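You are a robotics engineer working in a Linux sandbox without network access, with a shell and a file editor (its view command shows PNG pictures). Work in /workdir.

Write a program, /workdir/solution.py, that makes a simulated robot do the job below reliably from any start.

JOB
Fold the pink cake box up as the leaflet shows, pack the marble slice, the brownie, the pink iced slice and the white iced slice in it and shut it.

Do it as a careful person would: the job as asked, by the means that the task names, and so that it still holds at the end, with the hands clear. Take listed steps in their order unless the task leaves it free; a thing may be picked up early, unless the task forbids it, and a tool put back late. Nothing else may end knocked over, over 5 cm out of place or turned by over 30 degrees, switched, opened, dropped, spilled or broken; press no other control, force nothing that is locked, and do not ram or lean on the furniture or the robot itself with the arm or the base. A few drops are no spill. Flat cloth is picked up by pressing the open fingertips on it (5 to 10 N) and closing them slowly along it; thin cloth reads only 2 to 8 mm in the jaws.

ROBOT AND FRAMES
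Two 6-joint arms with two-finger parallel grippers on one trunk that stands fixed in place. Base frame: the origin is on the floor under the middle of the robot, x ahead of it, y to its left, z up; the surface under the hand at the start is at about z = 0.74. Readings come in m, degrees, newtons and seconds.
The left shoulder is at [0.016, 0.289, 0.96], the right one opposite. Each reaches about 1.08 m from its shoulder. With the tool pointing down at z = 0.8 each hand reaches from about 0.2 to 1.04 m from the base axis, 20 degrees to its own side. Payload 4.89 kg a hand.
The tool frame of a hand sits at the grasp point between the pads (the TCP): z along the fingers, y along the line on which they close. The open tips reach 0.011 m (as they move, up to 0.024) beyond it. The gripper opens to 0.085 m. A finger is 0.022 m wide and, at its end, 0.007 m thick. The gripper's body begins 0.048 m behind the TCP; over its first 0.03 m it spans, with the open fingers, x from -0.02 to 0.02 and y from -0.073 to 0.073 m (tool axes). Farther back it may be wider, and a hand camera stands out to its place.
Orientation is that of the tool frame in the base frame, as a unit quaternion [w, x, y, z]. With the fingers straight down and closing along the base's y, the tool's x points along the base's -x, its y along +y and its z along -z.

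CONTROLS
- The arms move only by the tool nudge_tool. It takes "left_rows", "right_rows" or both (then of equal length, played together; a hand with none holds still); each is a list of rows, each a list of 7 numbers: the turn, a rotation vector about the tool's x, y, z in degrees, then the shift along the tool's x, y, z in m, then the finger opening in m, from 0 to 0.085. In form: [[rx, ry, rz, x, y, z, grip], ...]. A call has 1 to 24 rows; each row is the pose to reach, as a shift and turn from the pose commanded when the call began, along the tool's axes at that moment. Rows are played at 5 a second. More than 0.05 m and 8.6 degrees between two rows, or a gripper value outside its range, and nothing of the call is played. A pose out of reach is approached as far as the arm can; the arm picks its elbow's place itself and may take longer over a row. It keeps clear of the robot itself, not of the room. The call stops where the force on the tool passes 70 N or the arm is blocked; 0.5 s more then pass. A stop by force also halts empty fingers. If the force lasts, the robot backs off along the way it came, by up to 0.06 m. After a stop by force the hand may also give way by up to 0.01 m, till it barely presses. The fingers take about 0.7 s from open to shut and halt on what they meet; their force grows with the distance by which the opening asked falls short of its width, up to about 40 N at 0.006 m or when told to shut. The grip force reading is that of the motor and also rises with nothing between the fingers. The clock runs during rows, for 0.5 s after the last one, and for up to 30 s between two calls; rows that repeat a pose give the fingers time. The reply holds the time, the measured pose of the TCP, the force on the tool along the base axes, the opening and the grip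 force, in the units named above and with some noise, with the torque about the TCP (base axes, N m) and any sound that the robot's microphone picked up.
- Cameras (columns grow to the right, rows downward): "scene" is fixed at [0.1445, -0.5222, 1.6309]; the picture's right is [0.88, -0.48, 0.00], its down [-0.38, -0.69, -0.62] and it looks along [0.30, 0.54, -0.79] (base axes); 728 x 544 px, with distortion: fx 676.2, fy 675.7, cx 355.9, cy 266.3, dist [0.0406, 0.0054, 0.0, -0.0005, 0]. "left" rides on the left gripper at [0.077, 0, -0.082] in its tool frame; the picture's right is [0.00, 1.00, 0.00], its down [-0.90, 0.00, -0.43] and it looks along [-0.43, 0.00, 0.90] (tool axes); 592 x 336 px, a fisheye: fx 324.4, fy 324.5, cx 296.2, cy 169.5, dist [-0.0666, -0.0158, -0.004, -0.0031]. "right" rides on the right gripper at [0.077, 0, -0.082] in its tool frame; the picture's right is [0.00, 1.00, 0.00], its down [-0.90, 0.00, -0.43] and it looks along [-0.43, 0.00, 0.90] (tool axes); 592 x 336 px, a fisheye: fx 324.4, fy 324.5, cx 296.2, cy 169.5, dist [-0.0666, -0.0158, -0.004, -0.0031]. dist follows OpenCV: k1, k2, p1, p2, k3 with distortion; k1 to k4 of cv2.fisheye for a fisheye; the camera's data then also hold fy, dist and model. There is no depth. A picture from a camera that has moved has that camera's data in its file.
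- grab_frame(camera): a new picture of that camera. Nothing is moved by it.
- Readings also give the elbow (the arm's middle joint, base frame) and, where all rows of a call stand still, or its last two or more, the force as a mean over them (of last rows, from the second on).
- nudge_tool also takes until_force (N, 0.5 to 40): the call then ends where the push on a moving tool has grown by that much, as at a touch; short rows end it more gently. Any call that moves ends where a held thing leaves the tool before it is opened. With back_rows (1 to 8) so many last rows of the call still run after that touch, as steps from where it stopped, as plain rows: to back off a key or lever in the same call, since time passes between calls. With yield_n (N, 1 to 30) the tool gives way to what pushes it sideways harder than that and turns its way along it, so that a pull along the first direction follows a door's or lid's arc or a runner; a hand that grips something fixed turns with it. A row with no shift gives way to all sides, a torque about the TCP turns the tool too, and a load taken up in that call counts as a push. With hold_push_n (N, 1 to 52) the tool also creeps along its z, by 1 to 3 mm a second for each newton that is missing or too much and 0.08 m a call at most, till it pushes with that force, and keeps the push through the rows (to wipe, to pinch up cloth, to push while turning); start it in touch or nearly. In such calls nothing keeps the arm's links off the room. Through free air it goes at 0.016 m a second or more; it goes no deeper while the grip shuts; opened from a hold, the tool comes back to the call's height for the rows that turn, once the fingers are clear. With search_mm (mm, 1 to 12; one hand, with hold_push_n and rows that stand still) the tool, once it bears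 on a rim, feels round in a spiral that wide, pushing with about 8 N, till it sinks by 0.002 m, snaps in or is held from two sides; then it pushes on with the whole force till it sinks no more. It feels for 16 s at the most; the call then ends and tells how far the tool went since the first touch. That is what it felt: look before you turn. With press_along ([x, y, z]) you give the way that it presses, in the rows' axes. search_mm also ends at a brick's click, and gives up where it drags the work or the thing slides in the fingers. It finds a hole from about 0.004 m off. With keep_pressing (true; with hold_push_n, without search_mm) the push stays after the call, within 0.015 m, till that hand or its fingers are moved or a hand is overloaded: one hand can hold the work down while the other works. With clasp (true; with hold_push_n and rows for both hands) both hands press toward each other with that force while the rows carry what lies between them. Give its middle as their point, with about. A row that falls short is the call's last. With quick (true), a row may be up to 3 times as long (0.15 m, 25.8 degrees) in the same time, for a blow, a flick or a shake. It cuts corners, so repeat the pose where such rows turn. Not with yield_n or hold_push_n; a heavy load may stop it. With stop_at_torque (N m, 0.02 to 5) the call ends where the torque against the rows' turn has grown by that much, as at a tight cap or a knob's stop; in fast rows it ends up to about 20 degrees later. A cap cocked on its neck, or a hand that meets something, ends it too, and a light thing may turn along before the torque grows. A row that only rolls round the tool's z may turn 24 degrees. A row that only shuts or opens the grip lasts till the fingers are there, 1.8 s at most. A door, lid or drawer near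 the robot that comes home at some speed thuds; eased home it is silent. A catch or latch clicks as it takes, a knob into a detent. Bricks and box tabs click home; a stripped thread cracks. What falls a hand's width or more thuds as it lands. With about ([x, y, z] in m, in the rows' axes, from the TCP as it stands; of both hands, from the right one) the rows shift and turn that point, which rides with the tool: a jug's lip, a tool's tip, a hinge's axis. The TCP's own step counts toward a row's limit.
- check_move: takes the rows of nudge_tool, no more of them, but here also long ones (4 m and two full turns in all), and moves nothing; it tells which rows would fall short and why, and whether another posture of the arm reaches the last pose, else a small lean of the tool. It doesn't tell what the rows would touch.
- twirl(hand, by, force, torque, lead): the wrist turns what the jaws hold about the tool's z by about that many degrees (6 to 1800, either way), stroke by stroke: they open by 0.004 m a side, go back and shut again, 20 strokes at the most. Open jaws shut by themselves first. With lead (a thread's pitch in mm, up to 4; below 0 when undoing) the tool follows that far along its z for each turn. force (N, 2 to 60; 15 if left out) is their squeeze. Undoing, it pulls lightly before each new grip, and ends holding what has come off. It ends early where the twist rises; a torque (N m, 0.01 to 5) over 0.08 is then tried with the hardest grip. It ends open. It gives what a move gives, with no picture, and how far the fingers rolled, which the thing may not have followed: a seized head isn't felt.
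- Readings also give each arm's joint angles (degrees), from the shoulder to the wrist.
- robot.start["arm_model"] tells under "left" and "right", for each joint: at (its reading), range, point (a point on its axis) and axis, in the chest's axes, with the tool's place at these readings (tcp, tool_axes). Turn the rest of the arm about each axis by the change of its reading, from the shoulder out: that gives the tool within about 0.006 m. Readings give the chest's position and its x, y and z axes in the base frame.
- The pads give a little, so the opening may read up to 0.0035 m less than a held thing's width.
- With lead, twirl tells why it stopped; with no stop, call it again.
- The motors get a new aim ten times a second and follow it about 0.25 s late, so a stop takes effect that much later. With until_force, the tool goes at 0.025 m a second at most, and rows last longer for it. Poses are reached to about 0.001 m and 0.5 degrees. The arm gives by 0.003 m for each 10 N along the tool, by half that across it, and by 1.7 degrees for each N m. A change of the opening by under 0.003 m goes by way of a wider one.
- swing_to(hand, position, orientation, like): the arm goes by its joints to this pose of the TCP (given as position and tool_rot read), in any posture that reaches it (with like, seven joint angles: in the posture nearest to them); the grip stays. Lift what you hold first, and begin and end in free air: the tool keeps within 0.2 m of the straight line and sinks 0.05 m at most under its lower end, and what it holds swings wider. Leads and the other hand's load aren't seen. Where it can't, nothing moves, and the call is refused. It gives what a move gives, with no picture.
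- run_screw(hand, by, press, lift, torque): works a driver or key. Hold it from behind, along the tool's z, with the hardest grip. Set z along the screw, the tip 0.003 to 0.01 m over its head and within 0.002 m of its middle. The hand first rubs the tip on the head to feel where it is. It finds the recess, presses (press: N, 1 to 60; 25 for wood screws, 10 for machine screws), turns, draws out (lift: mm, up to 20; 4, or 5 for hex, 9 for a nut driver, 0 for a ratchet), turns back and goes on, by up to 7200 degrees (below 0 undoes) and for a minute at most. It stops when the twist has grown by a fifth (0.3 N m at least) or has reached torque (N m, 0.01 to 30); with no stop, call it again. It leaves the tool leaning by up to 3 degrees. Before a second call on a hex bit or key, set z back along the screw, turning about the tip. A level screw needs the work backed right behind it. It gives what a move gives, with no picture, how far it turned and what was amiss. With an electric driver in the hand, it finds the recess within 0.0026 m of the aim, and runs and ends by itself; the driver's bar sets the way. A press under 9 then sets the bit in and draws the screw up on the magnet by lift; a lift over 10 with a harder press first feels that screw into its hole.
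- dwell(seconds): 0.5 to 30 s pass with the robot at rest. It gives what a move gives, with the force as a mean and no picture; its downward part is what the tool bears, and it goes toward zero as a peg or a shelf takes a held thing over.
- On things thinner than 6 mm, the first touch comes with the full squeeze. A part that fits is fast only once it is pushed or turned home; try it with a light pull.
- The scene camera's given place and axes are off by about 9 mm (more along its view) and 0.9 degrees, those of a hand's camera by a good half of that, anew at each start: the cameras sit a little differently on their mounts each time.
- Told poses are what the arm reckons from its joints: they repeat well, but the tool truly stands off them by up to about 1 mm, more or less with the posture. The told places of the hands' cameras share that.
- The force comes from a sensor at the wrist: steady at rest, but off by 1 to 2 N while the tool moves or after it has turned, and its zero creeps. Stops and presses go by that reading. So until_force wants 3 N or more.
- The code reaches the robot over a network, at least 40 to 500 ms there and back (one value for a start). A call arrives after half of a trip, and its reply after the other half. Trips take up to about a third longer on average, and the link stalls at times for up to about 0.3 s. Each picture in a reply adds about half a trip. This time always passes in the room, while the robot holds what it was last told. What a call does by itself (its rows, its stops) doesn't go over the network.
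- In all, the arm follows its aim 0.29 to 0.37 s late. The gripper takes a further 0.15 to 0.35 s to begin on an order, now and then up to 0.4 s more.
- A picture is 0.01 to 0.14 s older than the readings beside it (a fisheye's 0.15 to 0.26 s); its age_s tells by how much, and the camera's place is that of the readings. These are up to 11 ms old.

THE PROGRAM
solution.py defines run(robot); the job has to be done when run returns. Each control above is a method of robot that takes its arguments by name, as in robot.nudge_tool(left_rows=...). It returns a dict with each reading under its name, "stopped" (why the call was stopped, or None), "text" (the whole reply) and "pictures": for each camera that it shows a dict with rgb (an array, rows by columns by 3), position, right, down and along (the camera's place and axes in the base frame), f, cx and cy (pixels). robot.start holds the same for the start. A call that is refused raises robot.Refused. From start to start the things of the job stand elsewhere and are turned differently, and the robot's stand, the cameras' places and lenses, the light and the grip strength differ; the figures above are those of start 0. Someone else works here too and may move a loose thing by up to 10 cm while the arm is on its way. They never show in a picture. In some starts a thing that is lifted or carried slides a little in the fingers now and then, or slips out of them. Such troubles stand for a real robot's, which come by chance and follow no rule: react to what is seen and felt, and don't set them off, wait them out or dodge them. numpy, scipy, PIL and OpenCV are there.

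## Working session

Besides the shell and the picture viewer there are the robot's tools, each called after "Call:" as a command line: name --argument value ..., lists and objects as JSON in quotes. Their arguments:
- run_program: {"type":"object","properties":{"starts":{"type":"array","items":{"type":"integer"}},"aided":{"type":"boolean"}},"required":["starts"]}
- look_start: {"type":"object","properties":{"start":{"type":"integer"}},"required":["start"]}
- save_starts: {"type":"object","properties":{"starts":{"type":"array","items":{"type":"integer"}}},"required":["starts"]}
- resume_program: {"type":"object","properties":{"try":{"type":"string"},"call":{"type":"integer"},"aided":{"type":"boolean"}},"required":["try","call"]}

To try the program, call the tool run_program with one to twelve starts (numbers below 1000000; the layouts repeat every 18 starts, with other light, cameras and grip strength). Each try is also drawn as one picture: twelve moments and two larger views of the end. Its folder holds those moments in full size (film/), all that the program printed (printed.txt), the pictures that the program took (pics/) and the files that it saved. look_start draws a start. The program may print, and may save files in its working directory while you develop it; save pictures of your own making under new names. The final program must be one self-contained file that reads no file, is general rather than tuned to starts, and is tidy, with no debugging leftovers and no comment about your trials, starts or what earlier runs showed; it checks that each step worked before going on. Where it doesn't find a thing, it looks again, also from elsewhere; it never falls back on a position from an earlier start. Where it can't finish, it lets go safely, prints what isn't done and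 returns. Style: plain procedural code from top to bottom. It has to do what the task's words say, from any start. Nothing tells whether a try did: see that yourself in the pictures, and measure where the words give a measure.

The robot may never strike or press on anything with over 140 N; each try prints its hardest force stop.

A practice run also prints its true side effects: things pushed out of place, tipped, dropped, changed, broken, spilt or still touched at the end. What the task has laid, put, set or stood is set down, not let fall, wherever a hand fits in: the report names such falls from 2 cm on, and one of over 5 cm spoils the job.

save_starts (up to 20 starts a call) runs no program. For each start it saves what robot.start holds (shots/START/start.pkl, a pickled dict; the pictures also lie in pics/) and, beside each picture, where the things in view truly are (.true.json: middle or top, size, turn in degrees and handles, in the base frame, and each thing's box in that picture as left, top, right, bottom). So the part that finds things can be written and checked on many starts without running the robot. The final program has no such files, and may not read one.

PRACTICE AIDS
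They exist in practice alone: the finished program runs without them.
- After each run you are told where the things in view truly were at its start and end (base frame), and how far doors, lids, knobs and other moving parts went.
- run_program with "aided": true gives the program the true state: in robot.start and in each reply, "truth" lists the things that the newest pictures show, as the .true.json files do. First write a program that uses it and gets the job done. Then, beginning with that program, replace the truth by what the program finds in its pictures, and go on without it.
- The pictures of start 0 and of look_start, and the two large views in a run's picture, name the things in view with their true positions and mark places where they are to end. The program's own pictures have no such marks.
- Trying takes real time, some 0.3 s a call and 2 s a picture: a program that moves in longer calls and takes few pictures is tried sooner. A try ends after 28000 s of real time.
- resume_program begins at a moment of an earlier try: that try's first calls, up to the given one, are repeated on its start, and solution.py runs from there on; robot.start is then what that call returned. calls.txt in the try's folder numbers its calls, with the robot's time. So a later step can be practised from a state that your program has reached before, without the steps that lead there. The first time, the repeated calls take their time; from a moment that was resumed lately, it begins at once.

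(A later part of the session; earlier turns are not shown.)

```bash
cd /workdir; sed -n 478,900p solution.py
```

```text
    def sides(pose, *margins):
        points = np.concatenate([rim * (half + margin) for margin in margins], axis=1)
        return sample(likeness, pose[:2] + points @ turn(UP, pose[2])[:2, :2].T).mean(axis=1)

    def score(pose):
        return sides(pose, -10, -7, -4, -2, -1).mean() - sides(pose, 1, 2, 4).mean()

    blobs = cv2.GaussianBlur(likeness, (0, 0), 10) - cv2.GaussianBlur(likeness, (0, 0), 24)
    blobs[np.hypot(*np.indices(blobs.shape) - (len(blobs) - 1) / 2) > reach] = -1
    for _ in range(6 if reach > 50 else 2):
        _, peak, _, spot = cv2.minMaxLoc(blobs)
        if peak < 0.1:
            return
        cv2.circle(blobs, spot, 30, -1, -1)
        pose, value = max((climb(score, (*spot, degrees), (4, 4, 16), 6) for degrees in (0, 60, 120)), key=lambda fit: fit[1])
        inside, outside = sides(pose, -10, -8, -6, -4).mean(), np.minimum(sides(pose, 3, 5), sides(pose, 14)).max()
        if value > 0.45 and inside > max(least, 2 * outside):
            yield value, *pose


def from_walls(point):
    """How far a point lies outside the box's walls; below 0 inside."""
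    return (np.abs(in_box(np.array([*point[:2], 0]))[:2]) - (HALF_DEPTH, HALF_WIDTH)).max()


def find_slice(view, name, near, reach):
    """A slice within reach of near: x, y, degrees of its length, and 1 if it lies on its side or top, else 0. Or None.
    Its footprint is what looks like it both at its top's height and at the ground's, which leaves out its flanks."""
    step, size, corner = 0.001, [2 * reach + 0.12] * 2, np.asarray(near[:2]) - reach - 0.06
    floor = TABLE + CARD if from_walls(near) < 0 else TRAY_FLOOR
    top, crumb, foot = likeness_to(name, view)
    foot, fits = from_above(view, cv2.morphologyEx(foot, cv2.MORPH_CLOSE, np.ones((7, 7))), corner, size, floor + 0.004, step), []
    for image, width, height, tumbled in ((top, SLICE_WIDTH, SLICE_HEIGHT, 0), (crumb, CRUMB_HEIGHT, SLICE_WIDTH, 1),
                                          (crumb, SLICE_WIDTH, SLICE_HEIGHT, 1)):
        likeness = np.nan_to_num(np.minimum(from_above(view, image, corner, size, floor + height, step), foot), nan=0.6)
        likeness = cv2.morphologyEx(likeness, cv2.MORPH_OPEN, cv2.getStructuringElement(cv2.MORPH_ELLIPSE, (13, 13)))
        for value, column, row, degrees in oblongs(likeness, np.array([SLICE_LENGTH, width]) / 2 / step, reach / step,
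                                                   0.85 if tumbled else 0.55):
            fits.append((value - 0.03 * tumbled, corner[0] + column * step, corner[1] + row * step, degrees, tumbled))
    return np.array(max(fits)[1:]) if fits else None


def find_leaflet(view, y):
    """How far ahead the table is clear along this line: the x of the leaflet's foot, or None."""
    step, first = 0.002, state["box"][0] + 0.25
    light = np.log(from_above(view, view["rgb"].astype(np.float32), (first, y - 0.12), (0.3, 0.24), TABLE, step) + 4)
    pink = cv2.dilate(np.nan_to_num(light @ PINKNESS), np.ones((5, 7))) > PINK
    lines = cv2.morphologyEx(np.nan_to_num(light[..., 1]), cv2.MORPH_BLACKHAT, np.ones((1, 9))) > 0.13
    share = cv2.dilate((lines & ~pink).astype(np.float32), np.ones((1, 5))).mean(axis=0)
    return first + step * (np.argmax(share > 0.25) + 2) if share.max() > 0.25 else None


def picture(hand):
    return view_of(hand, state["robot"].grab_frame(camera=hand)["pictures"][hand])


def look_from(**ways):
    """Takes the hands along their ways, lets them settle and gives their cameras' views."""
    with suppress(Blocked):
        move(**ways)
    wait(0.5)
    for hand in ways:
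        if np.linalg.norm(measured(hand)[0] - state["aim"][hand][0]) > 0.0015:
            state["aim"][hand] = (measured(hand)[0], *state["aim"][hand][1:])
    return [picture(hand) for hand in ways]


def watching(hand, aside=0.0):
    """Pose from which the hand's camera sees the whole box."""
    return tool(hand, (0.05, SIDE[hand] * (0.1 + aside), 0.25), None, (0, SIDE[hand] * (11 + 100 * aside)), OPEN)


def match_box(views, expected=None, turns=(0,)):
    """Brings the model up to date, both from where it was and by a wide search, and keeps the better. expected: the
    angles that the last step should have given its panels; if these leave pink uncovered, the old ones are tried too.
    Tells whether the box was made out."""
    def fitted(angles, wide):
        state["box"], state["bend"] = box, {**bend, **angles}
        if wide:
            search_box(views, unsure, turns)
        agreeing = fit_box(views, {**loose, **unsure})
        state["box"][2] = (state["box"][2] + 180) % 360 - 180
        stray = max(map(stray_pink, views))
        return agreeing * (stray < 0.15), stray, (state["box"], state["bend"])

    box, bend, unsure = state["box"], state["bend"], dict.fromkeys(expected or (), 30.0)
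    loose = {name: 4.0 for name, angle in bend.items() if angle > 5 and name not in state["fixed"]}
    models = []
    for angles in (expected, {}) if expected else ({},):
        agreeing, stray, model = max(fitted(angles, False), fitted(angles, True), key=lambda fit: fit[0])
        if agreeing > 45 * len(views):
            models.append(model)
            if stray < 0.04:
                break
    state["box"], state["bend"] = max(models, key=lambda model: cover(views, *model), default=(box, bend))
    return bool(models)


def inspect(expected=None):
    """Both hands rise and look at the box."""
    for aside in (0.0, 0.1, 0.05):
        views = look_from(**{hand: way_over(hand, watching(hand, aside), 0.2) for hand in HANDS})
        if match_box(views, expected, (0,) if aside == 0 else (0, -40, 40)):
            return
    raise Trouble("the box is out of sight")


def box_stayed(hand):
    """Looks with a watching hand whether the box is still where it was. One view may mislead: an alarm counts only
    once, if the box has been inspected and found in the same place since."""
    def alike(a, b):
        return np.linalg.norm((a - b) / (0.004, 0.004, 2.5)) < 1

    before, bend = state["box"], dict(state["bend"])
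    state["fixed"], fixed = set(PANELS), state["fixed"]
    reading = state["box"] if match_box([picture(hand)]) else np.zeros(3)
    stayed = alike(reading, before) or any(alike(before, place) and alike(reading, alarm) for place, alarm in state["alarms"])
    state.update(bend=bend, fixed=fixed, box=before if stayed else state["box"])
    if not stayed:
        state["alarms"].append((before, reading))
    return stayed


def find_blank():
    for x, y in ((0.5, 0.24), (0.45, 0.08), (0.55, 0.38), (0.62, 0.15)):
        views = look_from(left=[room_pose("left", x, y, 0.3)], right=[room_pose("right", 0.45, -0.26, 0.28)])
        state["box"] = np.array([x - 0.06, y - 0.06, 0.0])
        if match_box(views[:1], turns=range(0, 360, 40)):
            return
    raise Trouble("the blank was not found")


def calibrate():
    """Learns how the hand cameras sit on their mounts, from views of the flat blank from several sides."""
    views = []
    for u, height, yaw in ((0.0, 0.17, 0), (-0.05, 0.2, 90), (0.11, 0.17, 140), (0.18, 0.2, 90), (0.05, 0.27, 90)):
        x, y, _ = in_room((u, 0, 0))
        views += look_from(**{hand: [room_pose(hand, x, y + SIDE[hand] * 0.11, height, -SIDE[hand] * yaw)] for hand in HANDS})
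    match_box(views)
    if fit_box(views, {}, True) < 60 * len(views):
        raise Trouble("the blank's outline was not made out")
    return views


def release(hand, opening=0.045):
    opened = gripping(state["aim"][hand], opening)
    go(hand, *[opened] * 3, backed(opened, 0.07))


def pinch(hand, pose):
    """Closes the jaws on the card, if the other hand sees that the box has not been moved. Tells whether they hold it."""
    ready = gripping(pose, 0.045)
    go(hand, *way_over(hand, backed(ready, 0.07), 0.22))
    if not box_stayed(OTHER[hand]):
        return False
    go(hand, ready, *[pose] * 4)
    if CARD / 2 < measured_width(hand) < 0.012:
        return True
    release(hand)
    return False


def pinching_front(v=-0.03, height=0.022):
    return tool("right", (-HALF_DEPTH + WALL_TOP / 2, v, height))


def carry_box():
    """Draws the box to its place by the locked front wall."""
    if pinch("right", pinching_front()):
        state["box"] = state["place"].copy()
        go("right", pinching_front(), step=0.015)
        release("right")


def slide_blank():
    """Both hands press on the blank and carry it along the table to its place."""
    spots = {"left": (0.185, 0.112), "right": (0.01, -0.05)}
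    move(**{hand: way_over(hand, pressing_pose(hand, spots[hand], gap=0.14), 0.14) for hand in HANDS})
    if not box_stayed("left"):
        return
    move(**{hand: [pressing_pose(hand, spots[hand], gap=0.002)] for hand in HANDS})
    move(push=14, **{hand: [state["aim"][hand]] * 5 for hand in HANDS})
    start, change, ways = state["box"], state["place"] - state["box"], {hand: [] for hand in HANDS}
    steps = int(np.clip((np.hypot(*change[:2]) + abs(change[2]) * 0.003) / 0.006, 1, 24))
    for k in range(1, steps + 1):
        state["box"] = start + change * k / steps
        for hand in HANDS:
            place, rot, grip = pressing_pose(hand, spots[hand])
            ways[hand].append((np.array([*place[:2], state["aim"][hand][0][2]]), rot, grip))
    move(push=14, **ways)


def bring_to_place(leeway=(0.02, 0.02, 8)):
    for _ in range(6):
        if (np.abs(state["box"] - state["place"]) < leeway).all():
            return
        attempt(carry_box if "front wall" in state["fixed"] else slide_blank)
        inspect()
    raise Trouble("the box could not be brought to its place")


def hold(hand, place, force=HOLD_FORCE):
    """Pins the box to the table at place(), while the other hand watches that the box has not been moved."""
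    for _ in range(4):
        bring_to_place()
        pose = place()
        go(hand, *way_over(hand, raised(pose, 0.09), 0.2 if state["bend"]["back wall"] > 15 else 0.09))
        if box_stayed(OTHER[hand]):
            go(hand, shifted(pose, UP * 0.012), pose)
            press_down(hand, force)
            if box_stayed(OTHER[hand]):
                return
        inspect()
    raise Trouble("the box could not be held")


def hold_flat(hand, spot, lean):
    hold(hand, lambda: pressing_pose(hand, spot, None, lean, 0.001))


def take(hand, place):
    for _ in range(4):
        bring_to_place()
        if pinch(hand, place()):
            return
        inspect()
    raise Trouble("the box could not be taken hold of")


def peel(hand, hinge, out, length, yaw=None):
    """Raises a flat panel by friction: the fingertip is pushed against its edge and follows the edge's arc."""
    hinge, out = np.array([*hinge, 0.0]), np.array([*out, 0.0])
    lean = -out[:2] * 1.5
    beside = hinge + out * (length + TIP_HALF_WIDTH + 0.005)
    go(hand, *way_over(hand, tool(hand, beside + UP * 0.003, yaw, lean), 0.04))
    go(hand, tool(hand, beside - UP * 0.003, yaw, lean), step=0.001, until_force=3.5)
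    go(hand, shifted(state["aim"][hand], -UP * 0.0003))
    press(hand, -out, 10)
    felt = (in_box(measured(hand)[0] + measured(hand)[1][:, 2] * tip_reach(0)) - hinge) @ out - length - TIP_HALF_WIDTH + 0.0005
    state["box"] = state["box"] + box_axes() @ out * np.clip(felt, -0.004, 0.004)
    start, radius = state["aim"][hand], length - 0.0035
    go(hand, *[shifted(start, box_axes() @ (out * radius * (cos(a) - 1) + UP * radius * sin(a)))
               for a in (3, 7, 12, 20, 28, 36, 45)])
    clear = hinge + out * (length + TIP_HALF_WIDTH + 0.0085)
    go(hand, tool(hand, clear + UP * 0.032, yaw), tool(hand, clear + UP * 0.004, yaw))


def crease(hand, name, hinge, out, length, angle, seconds):
    """Pushes a panel over to angle with the fingers' narrow side, holds it there and lets it back."""
    def at(a):
        if a <= 90:
            reach, height = length * cos(a), max(0.004, length * sin(a) - 0.012 + 0.005 * a / 90)
        else:
            reach, height = (length - 0.007) * cos(a), (length - 0.007) * sin(a) + 0.002 * sin(a - 90)
        return tool(hand, (*np.array(hinge) + np.array(out) * (reach + TIP_HALF_WIDTH), height))

    start = max(15, state["bend"][name] - 25)
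    if start > 15:
        go(hand, *way_over(hand, at(start)))
    else:
        peel(hand, hinge, out, length)
    go(hand, *[at(a) for a in np.linspace(start, angle, int((angle - start) / 11) + 2)])
    wait(seconds)
    go(hand, *[at(a) for a in np.linspace(angle, 70, 5)[1:]], raised(at(60), length + 0.023))


def fold_side(hand, extra):
    s = SIDE[hand]
    hold_flat(OTHER[hand], (0, -s * 0.04), (0, -s * 25))
    crease(hand, hand + " side", (0, s * HALF_WIDTH), (0, s), WALL, 142 + extra, 6)


def fold_ear(hand, end, angle, seconds):
    """Swings an ear in, past its place, and lets it back. end: 1 at the back, -1 at the front. The finger slides up on
    the way, which keeps the ear's tip off the floor."""
    s = SIDE[hand]

    def at(a, height=None):
        height = height or np.interp(a, (30, 105), (0.022, 0.036))
        hinge = np.array([end * EAR_HINGE, s * (HALF_WIDTH + np.interp(a, (90, 150), (0.003, 0.009))), height])
        along, outer = np.array([end * cos(a), -s * sin(a), 0]), np.array([end * sin(a), s * cos(a), 0])
        radius = np.interp(a, (0, 90, 150), (0.048, 0.036, 0.038))
        return tool(hand, hinge + along * radius + outer * (TIP_HALF_WIDTH * abs(cos(a)) + 0.016 * abs(sin(a))))

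    go(hand, *way_over(hand, at(-18), 0.08), *[at(a) for a in (*np.linspace(0, 75, 6), *np.linspace(90, angle, 5))])
    wait(seconds)
    go(hand, *[at(a, 0.037) for a in np.linspace(angle, 60, 7)[1:]], raised(at(60, 0.037), 0.08))


def fold_ears(hand, extra):
    s = SIDE[hand]
    hold_flat(OTHER[hand], (0, -s * 0.04), (0, -s * 25))
    for name, angle, seconds in (("front", 154, 1), ("back", 163, 3)):
        if not in_place(f"{hand} {name} ear"):
            fold_ear(hand, END[name], angle + extra / 2, seconds + extra / 4)
    outside, upright = (tool(hand, (0, s * (HALF_WIDTH + TIP_HALF_WIDTH + gap), 0.036)) for gap in (0.03, 0.002))
    go(hand, *way_over(hand, outside, 0.08), upright, upright, outside)


def way(angle):
    """Direction of a front panel that has been raised by this angle."""
    return np.array([-cos(angle), 0, sin(angle)])


def on_inner_wall(wall, bend, distance):
    return (np.array([-HALF_DEPTH, 0, CARD / 2]) + way(wall) * WALL + way(wall + bend / 2) * WALL_TOP
            + way(wall + bend) * distance + way(wall + bend - 90) * CARD / 2)


def leading_finger(spot, normal, spin, lean, grip=0.05):
    """The right hand's finger that is to go inside stands over spot, with its nearest corner in the plane there."""
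    axes = box_axes().T @ tool("right", spot, 180 - spin, (lean, 0))[1]
    stand_off = TIP_HALF_WIDTH * abs(axes[:, 0] @ normal) + PAD / 2 * abs(axes[:, 1] @ normal)
    return tool("right", spot + normal * stand_off + axes[:, 1] * (grip + PAD) / 2, 180 - spin, (lean, 0), grip)


def on_edge(wall, bend, depth, lean=0):
    return leading_finger(on_inner_wall(wall, bend, INNER_WALL) - way(90 + lean) * depth, way(lean), 0, lean)


def on_face(wall, bend, distance, spin=90, lean=-12, grip=0.05):
    return leading_finger(on_inner_wall(wall, bend, distance), way(wall + bend - 90), spin, lean, grip)


def come_to_front(pose):
    """The right hand comes to stand over the pose from the side, low enough to pass under the other arm's elbow."""
    above = raised(pose, 0.05)
    go("right", *way_over("right", shifted(above, box_axes() @ (0, -0.12, 0)), 0.13), above)


def roll(*stages):
    """Takes the right hand through these stages one at a time, so that its jaws keep up."""
    for wall, bend, distance, lean, grip in stages:
        go("right", *[on_face(wall, bend, distance, 90, lean, grip)] * 2)


def raise_front():
    """Creases the inner wall, shovels the fingers in under it and pushes near the crease, which raises the front wall."""
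    ready = shifted(on_edge(0, 12, 0.01), box_axes() @ way(0) * 0.009)
    come_to_front(gripping(ready, 0.0))
    if sum(state["bend"][name] for name in FRONT) < 20:
        peel("right", (-HALF_DEPTH - WALL - WALL_TOP / 2, 0.0), (-1, 0), INNER_WALL + WALL_TOP / 2, 180)
    go("right", *[ready] * 4)
    go("right", *[on_edge(*a) for a in ((0, 12, 0.01), (1, 20, 0.012), (2, 30, 0.014), (4, 41, 0.015), (7, 53, 0.016),
                                        (10, 65, 0.017), (12, 76, 0.018))], step=0.007)
    go("right", on_edge(8, 64, 0.025, -16), on_edge(8, 56, 0.031, -28))
    go("right", *[on_face(*a) for a in ((18, 60, 0.021, 0, -24), (27, 62, 0.02, 0, -18), (36, 63, 0.02, 0))], step=0.006)
    go("right", *[on_face(*a) for a in ((43, 64, 0.02, 25), (50, 65, 0.02, 55), (57, 67, 0.021))], step=0.006)
    go("right", *[on_face(*a) for a in ((63, 70, 0.021), (68, 77, 0.022), (71, 87, 0.025))], step=0.005)
    roll((73, 98, 0.03, -12, 0.046), (75, 108, 0.034, -10, 0.04))


def pick_up_front():
    """For a front wall that has sprung back half way: the outer finger raises it while the inner one stays over it."""
    come_to_front(on_face(32, 38, 0.034))
    stages = ((52, 75, 0.02, -20), (55, 100, 0.03, -29), (65, 99, 0.031, -27), (73, 99, 0.032, -21), (76, 107, 0.035, -14))
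    go("right", *[on_face(wall, bend, distance, 90, lean, 0.038) for wall, bend, distance, lean in stages], step=0.005)


def roll_front():
    """Rolls the inner wall down over the ears and pinches it to the front wall. Tells whether the jaws hold both."""
    roll((78, 116, 0.035, -8, 0.036), (85, 124, 0.036, -4, 0.033), (89, 135, 0.036, 0, 0.0295), (89, 150, 0.036, 0, 0.0225),
         (89, 165, 0.035, 0, 0.0145))
    go("right", *[pinching_front(0, 0.013)] * 4)
    return 0.004 < measured_width("right") < 0.011


def latch_front():
    """The left hand presses on the wall's top while the right pinches and lets go, till the tabs click into their slots."""
    shut = pinching_front(0, 0.013)
    top = shifted(pressing_pose("left", (-HALF_DEPTH + 0.003, 0.078), 0, (0, 32)), UP * (WALL + 0.006))
    go("left", raised(state["aim"]["left"], 0.07), tool("left", (0.01, 0.085, 0.08), -45, (8, 30)), shifted(top, UP * 0.015), top)
    press_down("left", 12)
    go("right", *[gripping(state["aim"]["right"], 0.01)] * 3)
    for force in (24, 14, 32, 8):
        with suppress(Blocked):
            go("right", gripping(shut, 0.01))
            press_down("left", force)
            go("right", *[shut] * 3)
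            press_down("left", 46)
            go("right", *[gripping(shut, 0.025)] * 3)
            if state["heard"].count("click") >= 2:
                return


def fold_front():
    """Tells whether the front wall was heard to lock."""
    state["heard"] = ""
    hold_flat("left", (0.042, 0), (32, 0))
    if state["bend"]["front wall"] > 27:
        pick_up_front()
    else:
        raise_front()
    if roll_front():
        latch_front()
    if "click" not in state["heard"]:
        let_go()
        return False
    go("left", raised(state["aim"]["left"], 0.08), tool("left", (0, 0.17, 0.11)))
    return True


def on_panel(name, tip, rot, angles=None):
    """Pose of shut fingers that is given in the flat blank and has moved with a panel. angles: if not as they are now."""
    turned, shift = panel_frames(state["box"], {**state["bend"], **(angles or {})})[name]
    return turned @ (tip - rot[:, 2] * tip_reach(0)) + shift, turned @ rot, 0.0


def pinching(hand, name, spot, slant, angles=None):
    """The jaws reach in over the flap's edge and close on a panel. slant: degrees of the wrist toward the hand's side."""
    s = SIDE[hand]
    across, inward = np.array([-sin(slant), s * cos(slant), 0]), -np.array([cos(slant), s * sin(slant), 0])
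    return on_panel(name, np.array([*spot, 0]), np.column_stack([across, np.cross(inward, across), inward]), angles)


def raise_back(extra):
    """The right hand tips the box by its front wall till the left can take the lid's corner and swing the back wall up."""
    def tipped(degrees):
        pivot, rot = in_room((-HALF_DEPTH, 0, 0)), turn(box_axes()[:, 1], -degrees)
        place, axes, grip = pinching_front()
        return pivot + rot @ (place - pivot), rot @ axes, grip

    def corner(back):
```

```bash
cd /workdir; sed -n 900,1310p solution.py
```

```text
    def corner(back):
        return pinching("left", "lid", (0.205, 0.052), 58, {"back wall": back, "lid": 0})

    take("right", pinching_front)
    tip = np.linspace(0, max(0.0, 24 - 0.6 * state["bend"]["back wall"]), 5)
    go("right", *map(tipped, tip))
    ready = gripping(corner(36), 0.065)
    go("left", *way_over("left", backed(ready, 0.075), 0.2), ready)
    go("right", *map(tipped, tip[::-1]))
    go("left", *[corner(36)] * 4)
    go("left", *map(corner, np.linspace(36, 90, 10)))
    wait(5 + extra)
    go("left", *map(corner, np.linspace(90, 45, 8)))
    release("left")
    release("right")


def push_over(hand, name, hinge, length, rot, angle, seconds):
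    """The fingers get under the edge of a panel that hangs on the lid, push it over to angle and let it back."""
    def toward(a):
        return np.cross(UP, axis) * cos(a) + UP * sin(a)

    def at(a):
        lean = np.clip(90 - a, 0, 35)
        corner = length * toward(a) - np.interp(a, (55, 90), (0.014, 0.008)) * toward(max(a, 55)) + CARD * toward(a - 90)
        return on_panel("lid", (*hinge, 0) + corner + TIP_HALF_WIDTH * toward(-lean), turn(axis, -lean) @ rot @ DOWN)

    axis, start = PANELS[name]["axis"], state["bend"][name] - 20
    go(hand, *way_over(hand, shifted(at(start), box_axes() @ toward(0) * 0.025), 0.22), at(start))
    go(hand, *map(at, np.linspace(start, angle, 20)))
    wait(seconds)
    go(hand, *map(at, np.linspace(angle, 55, 8)), backed(at(55), 0.04))


def fold_wing(hand, extra):
    s, holder = SIDE[hand], OTHER[hand]
    take(holder, lambda: pinching(holder, "lid", (0.221, -s * 0.045), 49))
    push_over(hand, hand + " wing", (0.196, s * LID_HALF_WIDTH), WING, turn(UP, -90 * s), 163 + extra / 2, 5 + extra / 2)
    release(holder)


def on_rim(hand, part, angles=None):
    """The jaws reach in over the upper edge of the wing or the back ear on the hand's side."""
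    s, (u, v) = SIDE[hand], {"wing": (0.17, LID_HALF_WIDTH + 0.014), "back ear": (0.092, HALF_WIDTH + 0.032)}[part]
    return on_panel(f"{hand} {part}", np.array([u, s * v, 0]), turn((1, 0, 0), -90 * s) @ DOWN, angles)


def fold_flap(extra):
    """The flap is creased only lightly: its spring against the front wall keeps the lid shut."""
    take("right", lambda: on_rim("right", "wing"))
    go("right", on_rim("right", "wing", {"right wing": 78}))
    push_over("left", "flap", (FLAP_HINGE, -0.02), FLAP, turn((-1, 0, 0), 22), 126 + extra, 2)
    go("right", on_rim("right", "wing", {"right wing": max(state["bend"]["right wing"], 95)}))
    release("right")


def turn_in(hand, part, extra):
    """Turns a wing or a back ear that has been bent outward back in."""
    take(hand, lambda: on_rim(hand, part))
    go(hand, *[on_rim(hand, part, {f"{hand} {part}": angle}) for angle in (90, 106 + extra, 106 + extra, 97)])
    release(hand)


def lift_lid(extra):
    """For a back wall that has been pushed flat: turns in the ears, which may stand over it, and lifts the lid by a wing."""
    def holding(back):
        place, rot, grip = on_rim("right", "wing", {"back wall": back})
        return place, rot @ turn((0, 1, 0), 30), grip

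    for hand in HANDS:
        turn_in(hand, "back ear", extra / 2)
        inspect()
    take("right", lambda: holding(state["bend"]["back wall"]))
    go("right", *map(holding, np.linspace(state["bend"]["back wall"], 87, 12)))
    wait(6 + extra)
    go("right", *map(holding, np.linspace(87, 42, 7)))
    release("right")


def shut_lid():
    """The right hand pins the front wall. The left pushes the lid up from behind, hooks the flap in with one finger while
    the other bears on the lid, and presses the lid home."""
    def rising(slope):
        return way(180 - slope)

    def corner(back, lid):
        return np.array([HALF_DEPTH, 0.03, CARD / 2]) + rising(back) * WALL + rising(back + lid) * LID

    def on_lid(back, lid, distance, lean, spin=90, grip=0.0):
        """The rear fingertip's foremost edge touches the lid so far below the flap's crease."""
        normal = rising(back + lid - 90)
        spot = corner(back, lid) - rising(back + lid) * distance + normal * CARD / 2
        if grip:
            return tool("left", spot + rising(180 - lean) * grip / 2, None, (lean, 0), grip)
        edge, tilt = TIP_HALF_WIDTH * cos(spin) + PAD * sin(spin), 180 - back - lid - lean
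        return tool("left", spot + (normal * abs(sin(tilt)) - rising(back + lid) * cos(tilt)) * edge, -spin, (lean, 0))

    def behind(back, lid):
        if back + lid > 90:
            return on_lid(back, lid, 0.012, (back + lid - 90) * 0.8, 0)
        return tool("left", corner(back, lid) + (TIP_HALF_WIDTH + 0.001, 0, -0.012), 0)

    def tucking(back, lid, flap, grip=0.048, distance=0.024):
        rear = np.sqrt(grip ** 2 - (distance * sin(flap)) ** 2) - distance * cos(flap)
        return on_lid(back, lid, rear, 180 - back - lid - np.degrees(np.arcsin(distance * sin(flap) / grip)), 90, grip)

    hold("right", lambda: tool("right", (-HALF_DEPTH - 0.0055, -0.045, WALL + CARD + 0.002), 0, (-22, -12)), 20)
    start, rest = min(state["bend"]["back wall"], 60) - 12, np.clip(state["bend"]["lid"], 0, 50)
    go("left", *way_over("left", behind(start, rest), 0.22))
    go("left", *[behind(back, rest) for back in np.linspace(start, 90, 8)])
    go("left", *[behind(90, lid) for lid in np.linspace(rest, 50, 7)[1:]])
    go("left", *[on_lid(90, 50, 0.012, 40, spin) for spin in (30, 60, 90)])
    go("left", *[on_lid(90, 50, 0.028, 38, 90, 0.048)] * 3)
    go("left", *[tucking(*a) for a in ((89, 52, 55), (88, 54, 72), (86, 57, 88))], step=0.01)
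    go("left", *[tucking(*a) for a in ((85, 61, 100), (84, 66, 108), (84, 72, 109))], step=0.01)
    go("left", tucking(84, 81, 107), step=0.006)
    go("left", *[on_lid(87, 77, 0.046, lean, 90, 0.06) for lean in (-12, -6, 0, 6, 12)])
    go("left", *[on_lid(*a, 0.046, 15, 90, 0.06) for a in ((88, 82), (89, 87), (90, 92))], step=0.004)
    wait(3)
    go("left", raised(state["aim"]["left"], 0.12))


def grasping(place, height, grip=OPEN, lean=0):
    """The right hand over a slice, to close along its length. lean: degrees by which the wrist is away from the camera."""
    rot = turn(UP, (place[2] + 105) % 180 - 15) @ DOWN @ turn((0, 1, 0), lean)
    return np.array([*place[:2], TABLE + height]) - rot[:, 2] * tip_reach(grip), rot, grip


def hover_over(name):
    """Follows a slice until it is seen between the fingers, and gives its place. If it is not where it was seen last,
    looks round there, then over the tray, the box and the table about them."""
    tray, box, place = state["tray"], state["box"][:2], state["slices"].pop(name, None)
    spots = [tray, box - (0, 0.14), box, tray - (0, 0.12), tray + (0.12, 0), tray - (0.1, 0), box + (0.12, -0.14), tray] * 2
    for height in (0.075, 0.1, 0.125) * 4:
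        for clearance in (0.19, height, height):
            if place is None:
                break
            view, = look_from(right=way_over("right", grasping(place, height), clearance))
            before, place = place, find_slice(view, name, place, 0.04)
            if place is None:
                spots.insert(0, before[:2])
            elif np.hypot(*(place - before)[:2]) < 0.01 and abs(sin(place[2] - before[2])) < 0.2:
                return place
        x, y = spots.pop(0)
        view, = look_from(right=way_over("right", room_pose("right", x, y - 0.02, 0.22), 0.22))
        place = find_slice(view, name, (x, y), 0.14)
    raise Trouble(f"the {name} was not found")


def from_slices(points):
    """How far these points stay from the other slices."""
    gaps = [np.abs((points - other[:2]) @ turn(UP, other[2])[:2, :2]) - (SLICE_LENGTH / 2, SLICE_WIDTH / 2)
            for other in state["slices"].values()]
    return min((gap.max(axis=-1).min() for gap in gaps), default=1.0)


def ways_to_grip(place):
    """Spots and openings for taking a slice, by its ends or else by its sides; those with room for the hand first."""
    def room(way):
        spot, opening = way

        def around(out, across):
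            corners = [(side * (opening / 2 + out), edge * across) for side in (-1, 1) for edge in (-1, 0, 1)]
            return spot[:2] + corners @ turn(UP, spot[2])[:2, :2].T

        walls = [from_walls(point) for point in around(0.015, 0.021)]
        return min(0.003, max(min(walls), -max(walls)), *(from_slices(around(out, TIP_HALF_WIDTH)) for out in (0, 0.01)))

    ways = [(place + (*turn(UP, place[2] + spin)[:2, 1] * shift, spin, 0), opening) for spin, shift, opening in GRIPS]
    return sorted(ways, key=room, reverse=True)


def holds_slice():
    least = max(0.018, state["aim"]["right"][2])
    return state["reply"]["right_grip_force"] > 4 and least < measured_width("right") < SLICE_LENGTH + 0.008


def pick_slice(spot, opening):
    """Takes hold of a slice and lifts it. Tells whether it is held. Fingers that meet something close just above it;
    state["hang"] notes how far the slice may then reach below them."""
    state["hang"] = GRIP_HEIGHT
    go("right", grasping(spot, 0.075, opening))
    if not go("right", grasping(spot, GRIP_HEIGHT, opening), step=0.006, until_force=6):
        state["hang"] = tip_height(state["aim"]["right"]) + 0.002
    for size in (SLICE_LENGTH,) if opening > SLICE_LENGTH else (SLICE_WIDTH, SLICE_HEIGHT):
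        if state["hang"] < 0.031 and not holds_slice():
            go("right", *[grasping(spot, state["hang"], size - SQUEEZE)] * 4)
    clear = OVER_WALL if from_walls(spot) < 0.05 else OVER_TRAY
    go("right", raised(state["aim"]["right"], clear + state["hang"]), step=0.015)
    return holds_slice()


def set_down(pose):
    """Lowers the held slice toward the pose till it touches, and lets go, high enough for the knuckles to open over the
    walls. Tells whether it was held until then."""
    if holds_slice():
        go("right", raised(pose, 0.034 + state["hang"]), step=0.01, until_force=12)
    held = holds_slice()
    if held:
        go("right", pose, step=0.003, until_force=4)
        go("right", *[raised(gripping(state["aim"]["right"], pose[2] + 0.008), KNUCKLES_CLEAR)] * 3)
    go("right", raised(state["aim"]["right"], 0.09), step=0.02)
    return held


def lay_on_tray(name, tumbled):
    """Lays the held slice on a clear spot of the tray. One that has tumbled and is held by its ends is set down with the
    hand leaning, so that it tips on to its next face."""
    grip, height = state["aim"]["right"][2], tip_height(state["aim"]["right"])
    spin, lean = (90, 0) if grip < SLICE_WIDTH else (0, TIPPING_LEAN * tumbled)
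    under_hand = np.outer((0.09, 0.14), (sin(TIPPING_TURN), -cos(TIPPING_TURN))) * sin(lean)
    spot = max(state["spots"], key=lambda spot: (from_slices(spot[:2]) > 0.04, from_slices(spot[:2] + under_hand))).copy()
    spot[2] = TIPPING_TURN if lean else spot[2]
    turned = spot + (0, 0, spin, 0)
    go("right", grasping(turned, height, grip), grasping(turned, height, grip, lean))
    set_down(grasping(turned, 0, grip, lean))
    state["slices"][name] = spot


def place_slice(v):
    """Carries the slice over the wall while the left hand watches the box. Tells whether it was set down on the floor."""
    def over(height, across=v):
        return tool("right", (0.003, across, height), grip=SLICE_LENGTH - SQUEEZE)

    low, high = OVER_TRAY + state["hang"], OVER_WALL + state["hang"]
    for aside in (0.14, 0.2, 0.17, 0.14):
        if box_stayed("left"):
            if from_walls(state["aim"]["right"][0]) > 0.05:
                go("right", over(low, -0.15), over(high, -0.135))
            go("right", over(high), step=0.03)
            if box_stayed("left"):
                return set_down(over(0.001))
        look_from(left=[watching("left", aside)])
    raise Trouble("the box is out of sight")


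def lies_in_box(name, v):
    """Looks whether the slice lies upright in its place on the box's floor."""
    view, = look_from(right=way_over("right", tool("right", (0.003, v + 0.03, 0.12), grip=OPEN)))
    place = find_slice(view, name, in_room((0.003, v, 0)), 0.03)
    if place is None:
        return False
    state["slices"][name] = place
    return from_walls(place) < -0.02 and np.hypot(*place[:2] - in_room((0.003, v, 0))[:2]) < 0.015 and not place[3]


def pack(name, v):
    """A slice goes into the box only upright and held by the middle of its ends; else it is first laid on the tray."""
    misses = 0
    for _ in range(12):
        bring_to_place()
        go("left", watching("left", 0.14))
        place = hover_over(name)
        spot, opening = ways_to_grip(place)[misses % len(GRIPS)]
        if not attempt(pick_slice, spot, opening):
            misses, state["slices"][name] = misses + 1, place
            if misses > 3 and from_walls(place) < -0.008:
                return
        elif place[3] or not np.array_equal(spot, place):
            misses = 0
            attempt(lay_on_tray, name, place[3])
        elif attempt(place_slice, v) and lies_in_box(name, v):
            return
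    raise Trouble(f"the {name} is not in the box")


def let_go():
    """Sets down a slice that is still held, opens the fingers and draws both hands back, a hand that pins the box last."""
    if state["packing"] and holds_slice():
        set_down(shifted(state["aim"]["right"], -UP * tip_height(state["aim"]["right"])))
    for hand in sorted(HANDS, key=lambda hand: (measured_width(hand) < CARD / 2, -tip_height(state["aim"][hand]))):
        with suppress(Blocked):
            release(hand, float(np.clip(measured_width(hand) + 0.008, 0.02, OPEN)))
            go(hand, raised(state["aim"][hand], 0.2))


def attempt(step, *arguments):
    """Gives what the step gives, or None if a hand was blocked on the way."""
    try:
        return step(*arguments)
    except Blocked:
        let_go()


def angles_of(name):
    return ANGLES[name.removeprefix("left ").removeprefix("right ")]


def in_place(name):
    _, low, high = angles_of(name)
    return low <= state["bend"][name] <= high


def fold(names, step, *arguments):
    """Repeats a folding step, each time with more over-folding, until its panels are seen to stand as they should."""
    extras = [0, 8, 16]
    while astray := [name for name in names if not in_place(name)]:
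        if not extras:
            raise Trouble(f"the {' and '.join(astray)} did not stay in place")
        attempt(step, *arguments, extras.pop(0))
        inspect({name: angles_of(name)[0] for name in names})


def find_things():
    find_blank()
    for x, y in ((0.45, -0.26), (0.45, -0.38), (0.36, -0.2), (0.58, -0.2)):
        view, = look_from(right=[room_pose("right", x, y, 0.28)])
        places = {name: find_slice(view, name, (x, y + 0.05), 0.22) for name in SLICES}
        state["slices"] = {name: place for name, place in places.items() if place is not None}
        if len(state["slices"]) >= 3:
            state["spots"] = list(state["slices"].values())
            state["tray"] = np.mean(state["spots"], axis=0)[:2]
            return
    raise Trouble("the slices were not found")


def make_room():
    """Slides the blank to lie square, wholly on the table and clear of the leaflet and the tray."""
    views = calibrate()
    turned = state["spots"][0][2]
    y = max(0.14, state["tray"][1] + TRAY_HALF_LENGTH * abs(sin(turned)) + TRAY_HALF_WIDTH * abs(cos(turned)) + 0.195)
    feet = [foot for foot in (find_leaflet(view, y) for view in views) if foot]
    if not feet:
        raise Trouble("the leaflet's foot was not found")
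    state["place"] = np.array([np.median(feet) - FLAP_HINGE - FLAP - 0.05, y, 0.0])
    inspect()
    bring_to_place((0.012, 0.015, 4))


def lock_front():
    """Once the front wall has locked, it holds the sides and the front ears square."""
    held = [*FRONT[1:], *[hand + part for hand in HANDS for part in (" side", " front ear")]]
    for _ in range(4):
        if attempt(fold_front):
            state["bend"].update(dict.fromkeys(held, 90.0))
            state["fixed"] = set(held)
            inspect({"front wall": 90})
            if in_place("front wall"):
                state["bend"]["front wall"] = 90.0
                state["fixed"].add("front wall")
                return
        state["fixed"] = set()
        inspect(dict(zip(FRONT, (40, 35, 60))))
    raise Trouble("the front wall did not lock")


def fold_box():
    for hand in HANDS:
        fold([hand + " side"], fold_side, hand)
    for hand in HANDS:
        fold([hand + " front ear", hand + " back ear"], fold_ears, hand)
    lock_front()
    for ear in (hand + " back ear" for hand in HANDS):
        state["bend"][ear] = angles_of(ear)[0]
        state["fixed"].add(ear)
    state["place"][0] = NEAR
    fold(["back wall"], raise_back)
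    for hand in HANDS:
        fold([hand + " wing"], fold_wing, hand)
    fold(["flap"], fold_flap)


def pack_box():
    state["packing"] = True
    for name, v in zip(SLICES, (0.0645, 0.0215, -0.0215, -0.0645)):
        pack(name, v)
    state["packing"] = False
    inspect()


def ready_lid():
    """Sets right what has been bent since the lid was folded."""
    for extra in (0, 8, 16):
        if state["bend"]["back wall"] < LOWEST_LID:
            attempt(lift_lid, extra)
            inspect({"back wall": 26})
    if state["bend"]["back wall"] < LOWEST_LID:
        raise Trouble("the lid lies too flat")
    for hand in HANDS:
        fold([hand + " wing"], turn_in, hand, "wing")
    fold(["flap"], fold_flap)


def shut_box():
    for _ in range(3):
        if state["bend"]["lid"] < 50:
            ready_lid()
        attempt(shut_lid)
        inspect({"back wall": 88, "lid": 92, "flap": 87})
        if state["bend"]["back wall"] + state["bend"]["lid"] > 174 and state["bend"]["back wall"] > 82:
            if min(state["bend"][hand + " wing"] for hand in HANDS) < 60:
                raise Trouble("a wing of the lid stands outside the box")
            return
    raise Trouble("the lid did not stay shut")


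def run(robot):
    begin(robot)
    steps = [("find the box and the slices", find_things), ("make room for the box", make_room), ("fold the box", fold_box),
             ("pack the slices", pack_box), ("shut the box", shut_box)]
    try:
        while steps:
            steps[0][1]()
            steps.pop(0)
    except (Trouble, robot.Refused) as trouble:
        print(f"Stopped: {trouble}. Not done: {', '.join(words for words, _ in steps)}.")
        with suppress(Trouble, robot.Refused):
            let_go()
```

Call:
run_program --starts '[83,84,85,86,87,88,90017,180000,270001,360002,450003,540004]'

```text
start 83: the program ran to its end; ended at 538 s after 305 calls; force stops 0; side effects: none; picture: runs/092_start83/film.png
truly, at the start (base frame, m): pink cake box middle [0.389, 0.154, 0.741], turned -95.0 degrees; marble slice middle [0.345, -0.174, 0.755], turned -33.0 degrees; pink cake box inside top [0.391, 0.154, 0.742], turned -95.0 degrees; brownie middle [0.416, -0.219, 0.755], turned -33.0 degrees; pink iced slice middle [0.469, -0.135, 0.755], turned -33.0 degrees; white iced slice middle [0.399, -0.089, 0.755], turned -33.0 degrees; pink cake box left lid wing middle [0.58, 0.248, 0.741], turned to 0.0 degrees (shut 90.0, open 0.0); pink cake box left back ear middle [0.491, 0.266, 0.741], turned to 0.0 degrees (shut 90.0, open 0.0); pink cake box lid middle [0.566, 0.137, 0.741], turned to 0.0 degrees (shut 90.0, open 0.0); pink cake box lid flap middle [0.649, 0.129, 0.741], turned to -0.0 degrees (shut 90.0, open 0.0); box leaflet middle [0.868, 0.215, 0.873], turned -91.0 degrees; pink cake box back wall middle [0.48, 0.145, 0.741], turned to -0.0 degrees (shut 90.0, open 0.0); pink cake box left side middle [0.401, 0.275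, 0.741], turned to -0.0 degrees (shut 90.0, open 0.0); pink cake box right lid wing middle [0.559, 0.025, 0.741], turned to 0.0 degrees (shut 90.0, open 0.0); pink cake box right back ear middle [0.467, 0.024, 0.741], turned to 0.0 degrees (shut 90.0, open 0.0); pink cake box left front ear middle [0.31, 0.284, 0.741], turned to -0.0 degrees (shut 90.0, open 0.0)
truly, at the end (base frame, m): pink cake box right lid wing middle [0.431, 0.087, 0.773], turned to 94.2 degrees (shut 90.0, open 0.0); pink cake box lid middle [0.438, 0.178, 0.793], turned to 92.2 degrees (shut 90.0, open 0.0); pink cake box left lid wing middle [0.438, 0.269, 0.773], turned to 92.9 degrees (shut 90.0, open 0.0); pink cake box right side middle [0.428, 0.082, 0.767], turned to 89.4 degrees (shut 90.0, open 0.0); pink cake box left side middle [0.436, 0.274, 0.767], turned to 89.4 degrees (shut 90.0, open 0.0); pink cake box back wall middle [0.498, 0.175, 0.767], turned to 87.7 degrees (shut 90.0, open 0.0); pink cake box wall top middle [0.37, 0.18, 0.793], turned to 85.6 degrees (shut 90.0, open 0.0); pink cake box lid flap middle [0.376, 0.18, 0.771], turned to 87.6 degrees (shut 90.0, open 0.0); pink cake box inner wall middle [0.372, 0.18, 0.768], turned to 93.6 degrees (shut 90.0, open 0.0); pink cake box front wall middle [0.367, 0.18, 0.767], turned to 89.5 degrees (shut 90.0, open 0.0); cake finger tray middle [0.407, -0.154, 0.745], turned -33.0 degrees; box leaflet middle [0.868, 0.215, 0.873], turned -91.0 degrees
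truly, parts that move: pink cake box left lid wing turns from 90 (shut) to 0 (open) degrees: 0 at the start, -0.1 to 159.6 on the way, 92.9 at the end; pink cake box left back ear turns from 90 (shut) to 0 (open) degrees: 0 at the start, -9.2 to 156.4 on the way, 89.5 at the end; pink cake box lid turns from 90 (shut) to 0 (open) degrees: 0 at the start, -0.9 to 92.5 on the way, 92.2 at the end; pink cake box lid flap turns from 90 (shut) to 0 (open) degrees: -0 at the start, -0.2 to 125.8 on the way, 87.6 at the end; pink cake box back wall turns from 90 (shut) to 0 (open) degrees: -0 at the start, -2.4 to 87.7 on the way, 87.7 at the end; pink cake box left side turns from 90 (shut) to 0 (open) degrees: -0 at the start, -0 to 142.2 on the way, 89.4 at the end; pink cake box right lid wing turns from 90 (shut) to 0 (open) degrees: 0 at the start, 0 to 161.5 on the way, 94.2 at the end; pink cake box right back ear turns from 90 (shut) to 0 (open) degrees: 0 at the start, -8.9 to 156.4 on the way, 89.5 at the end

start 84: the program ran to its end; ended at 580 s after 321 calls; force stops 0; side effects: none; picture: runs/092_start84/film.png
truly, at the start (base frame, m): pink cake box middle [0.431, 0.223, 0.741], turned -107.0 degrees; marble slice middle [0.477, -0.259, 0.755], turned 88.0 degrees; pink cake box inside top [0.432, 0.223, 0.742], turned -107.0 degrees; brownie middle [0.479, -0.175, 0.755], turned 88.0 degrees; pink iced slice middle [0.379, -0.172, 0.755], turned 88.0 degrees; white iced slice middle [0.377, -0.256, 0.755], turned 88.0 degrees; pink cake box lid middle [0.601, 0.173, 0.741], turned to 0.0 degrees (shut 90.0, open 0.0); pink cake box lid flap middle [0.681, 0.149, 0.741], turned to -0.0 degrees (shut 90.0, open 0.0); pink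 cake box right lid wing middle [0.573, 0.064, 0.741], turned to 0.0 degrees (shut 90.0, open 0.0); pink cake box back wall middle [0.518, 0.198, 0.741], turned to -0.0 degrees (shut 90.0, open 0.0); pink cake box right back ear middle [0.483, 0.081, 0.741], turned to 0.0 degrees (shut 90.0, open 0.0); pink cake box left lid wing middle [0.637, 0.279, 0.741], turned to 0.0 degrees (shut 90.0, open 0.0); pink cake box left back ear middle [0.552, 0.314, 0.741], turned to 0.0 degrees (shut 90.0, open 0.0); box leaflet middle [0.9, 0.174, 0.873], turned -92.0 degrees; cake finger tray middle [0.428, -0.215, 0.745], turned 88.0 degrees; pink cake box right side middle [0.396, 0.106, 0.741], turned to -0.0 degrees (shut 90.0, open 0.0)
truly, at the end (base frame, m): pink cake box right lid wing middle [0.419, 0.049, 0.775], turned to 93.2 degrees (shut 90.0, open 0.0); pink cake box left lid wing middle [0.421, 0.231, 0.775], turned to 94.2 degrees (shut 90.0, open 0.0); pink cake box lid middle [0.424, 0.14, 0.794], turned to 91.1 degrees (shut 90.0, open 0.0); pink cake box right side middle [0.417, 0.044, 0.767], turned to 89.4 degrees (shut 90.0, open 0.0); pink cake box left side middle [0.419, 0.236, 0.767], turned to 89.4 degrees (shut 90.0, open 0.0); pink cake box back wall middle [0.484, 0.139, 0.767], turned to 87.6 degrees (shut 90.0, open 0.0); pink cake box wall top middle [0.356, 0.141, 0.793], turned to 84.3 degrees (shut 90.0, open 0.0); pink cake box lid flap middle [0.362, 0.141, 0.774], turned to 88.6 degrees (shut 90.0, open 0.0); pink cake box inner wall middle [0.359, 0.141, 0.768], turned to 94.9 degrees (shut 90.0, open 0.0); pink cake box front wall middle [0.353, 0.141, 0.767], turned to 89.5 degrees (shut 90.0, open 0.0); cake finger tray middle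 [0.428, -0.215, 0.745], turned 88.0 degrees
truly, parts that move: pink cake box lid turns from 90 (shut) to 0 (open) degrees: 0 at the start, -1.4 to 92.5 on the way, 91.1 at the end; pink cake box lid flap turns from 90 (shut) to 0 (open) degrees: -0 at the start, -0.1 to 126.6 on the way, 88.6 at the end; pink cake box right lid wing turns from 90 (shut) to 0 (open) degrees: 0 at the start, 0 to 160.2 on the way, 93.2 at the end; pink cake box back wall turns from 90 (shut) to 0 (open) degrees: -0 at the start, -2.4 to 87.6 on the way, 87.6 at the end; pink cake box right back ear turns from 90 (shut) to 0 (open) degrees: 0 at the start, -6.7 to 156 on the way, 89.5 at the end; pink cake box left lid wing turns from 90 (shut) to 0 (open) degrees: 0 at the start, 0 to 161.7 on the way, 94.2 at the end; pink cake box left back ear turns from 90 (shut) to 0 (open) degrees: 0 at the start, -9.7 to 155.4 on the way, 89.5 at the end; pink cake box right side turns from 90 (shut) to 0 (open) degrees: -0 at the start, -0 to 140.9 on the way, 89.4 at the end

start 85: the program ran to its end; ended at 688 s after 314 calls; force stops 0; side effects: none; picture: runs/092_start85/film.png
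truly, at the start (base frame, m): pink cake box middle [0.45, 0.185, 0.741], turned -93.0 degrees; marble slice middle [0.475, -0.18, 0.755], turned -12.0 degrees; pink cake box inside top [0.451, 0.185, 0.742], turned -93.0 degrees; brownie middle [0.558, -0.197, 0.755], turned -12.0 degrees; pink iced slice middle [0.578, -0.1, 0.755], turned -12.0 degrees; white iced slice middle [0.496, -0.082, 0.755], turned -12.0 degrees; pink cake box left lid wing middle [0.637, 0.288, 0.741], turned to 0.0 degrees (shut 90.0, open 0.0); pink cake box lid flap middle [0.71, 0.171, 0.741], turned to -0.0 degrees (shut 90.0, open 0.0); pink cake box lid middle [0.628, 0.176, 0.741], turned to -0.0 degrees (shut 90.0, open 0.0); pink cake box left back ear middle [0.547, 0.302, 0.741], turned to 0.0 degrees (shut 90.0, open 0.0); box leaflet middle [0.961, 0.282, 0.873], turned -89.0 degrees; pink cake box back wall middle [0.541, 0.18, 0.741], turned to -0.0 degrees (shut 90.0, open 0.0); cake finger tray middle [0.527, -0.14, 0.745], turned -12.0 degrees; pink cake box right lid wing middle [0.625, 0.064, 0.741], turned to 0.0 degrees (shut 90.0, open 0.0); pink cake box left side middle [0.457, 0.307, 0.741], turned to -0.0 degrees (shut 90.0, open 0.0); pink cake box right back ear middle [0.533, 0.059, 0.741], turned to 0.0 degrees (shut 90.0, open 0.0)
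truly, at the end (base frame, m): pink cake box right lid wing middle [0.421, 0.095, 0.773], turned to 93.9 degrees (shut 90.0, open 0.0); pink cake box lid middle [0.424, 0.186, 0.793], turned to 92.6 degrees (shut 90.0, open 0.0); pink cake box right side middle [0.418, 0.09, 0.767], turned to 89.4 degrees (shut 90.0, open 0.0); pink cake box left lid wing middle [0.42, 0.278, 0.773], turned to 93.9 degrees (shut 90.0, open 0.0); pink cake box left side middle [0.418, 0.283, 0.767], turned to 89.4 degrees (shut 90.0, open 0.0); pink cake box back wall middle [0.484, 0.186, 0.767], turned to 87.7 degrees (shut 90.0, open 0.0); pink cake box wall top middle [0.356, 0.186, 0.793], turned to 84.4 degrees (shut 90.0, open 0.0); pink cake box left front ear middle [0.356, 0.253, 0.767], turned to 89.6 degrees (shut 90.0, open 0.0); pink cake box lid flap middle [0.362, 0.186, 0.77], turned to 87.3 degrees (shut 90.0, open 0.0); pink cake box inner wall middle [0.358, 0.186, 0.768], turned to 94.8 degrees (shut 90.0, open 0.0); pink cake box front wall middle [0.353, 0.186, 0.767], turned to 89.5 degrees (shut 90.0, open 0.0); cake finger tray middle [0.527, -0.14, 0.745], turned -12.0 degrees
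truly, parts that move: pink cake box left lid wing turns from 90 (shut) to 0 (open) degrees: 0 at the start, 0 to 161.5 on the way, 93.9 at the end; pink cake box lid flap turns from 90 (shut) to 0 (open) degrees: -0 at the start, -0.1 to 122.2 on the way, 87.3 at the end; pink cake box lid turns from 90 (shut) to 0 (open) degrees: -0 at the start, -0.7 to 92.6 on the way, 92.6 at the end; pink cake box left back ear turns from 90 (shut) to 0 (open) degrees: 0 at the start, -7.9 to 154.6 on the way, 89.5 at the end; pink cake box back wall turns from 90 (shut) to 0 (open) degrees: -0 at the start, -2.2 to 87.7 on the way, 87.7 at the end; pink cake box right lid wing turns from 90 (shut) to 0 (open) degrees: 0 at the start, 0 to 160.5 on the way, 93.9 at the end; pink cake box left side turns from 90 (shut) to 0 (open) degrees: -0 at the start, -0 to 141.6 on the way, 89.4 at the end; pink cake box right back ear turns from 90 (shut) to 0 (open) degrees: 0 at the start, -8.9 to 156 on the way, 89.5 at the end

start 86: the program ran to its end; ended at 665 s after 311 calls; force stops 0; side effects: none; picture: runs/092_start86/film.png
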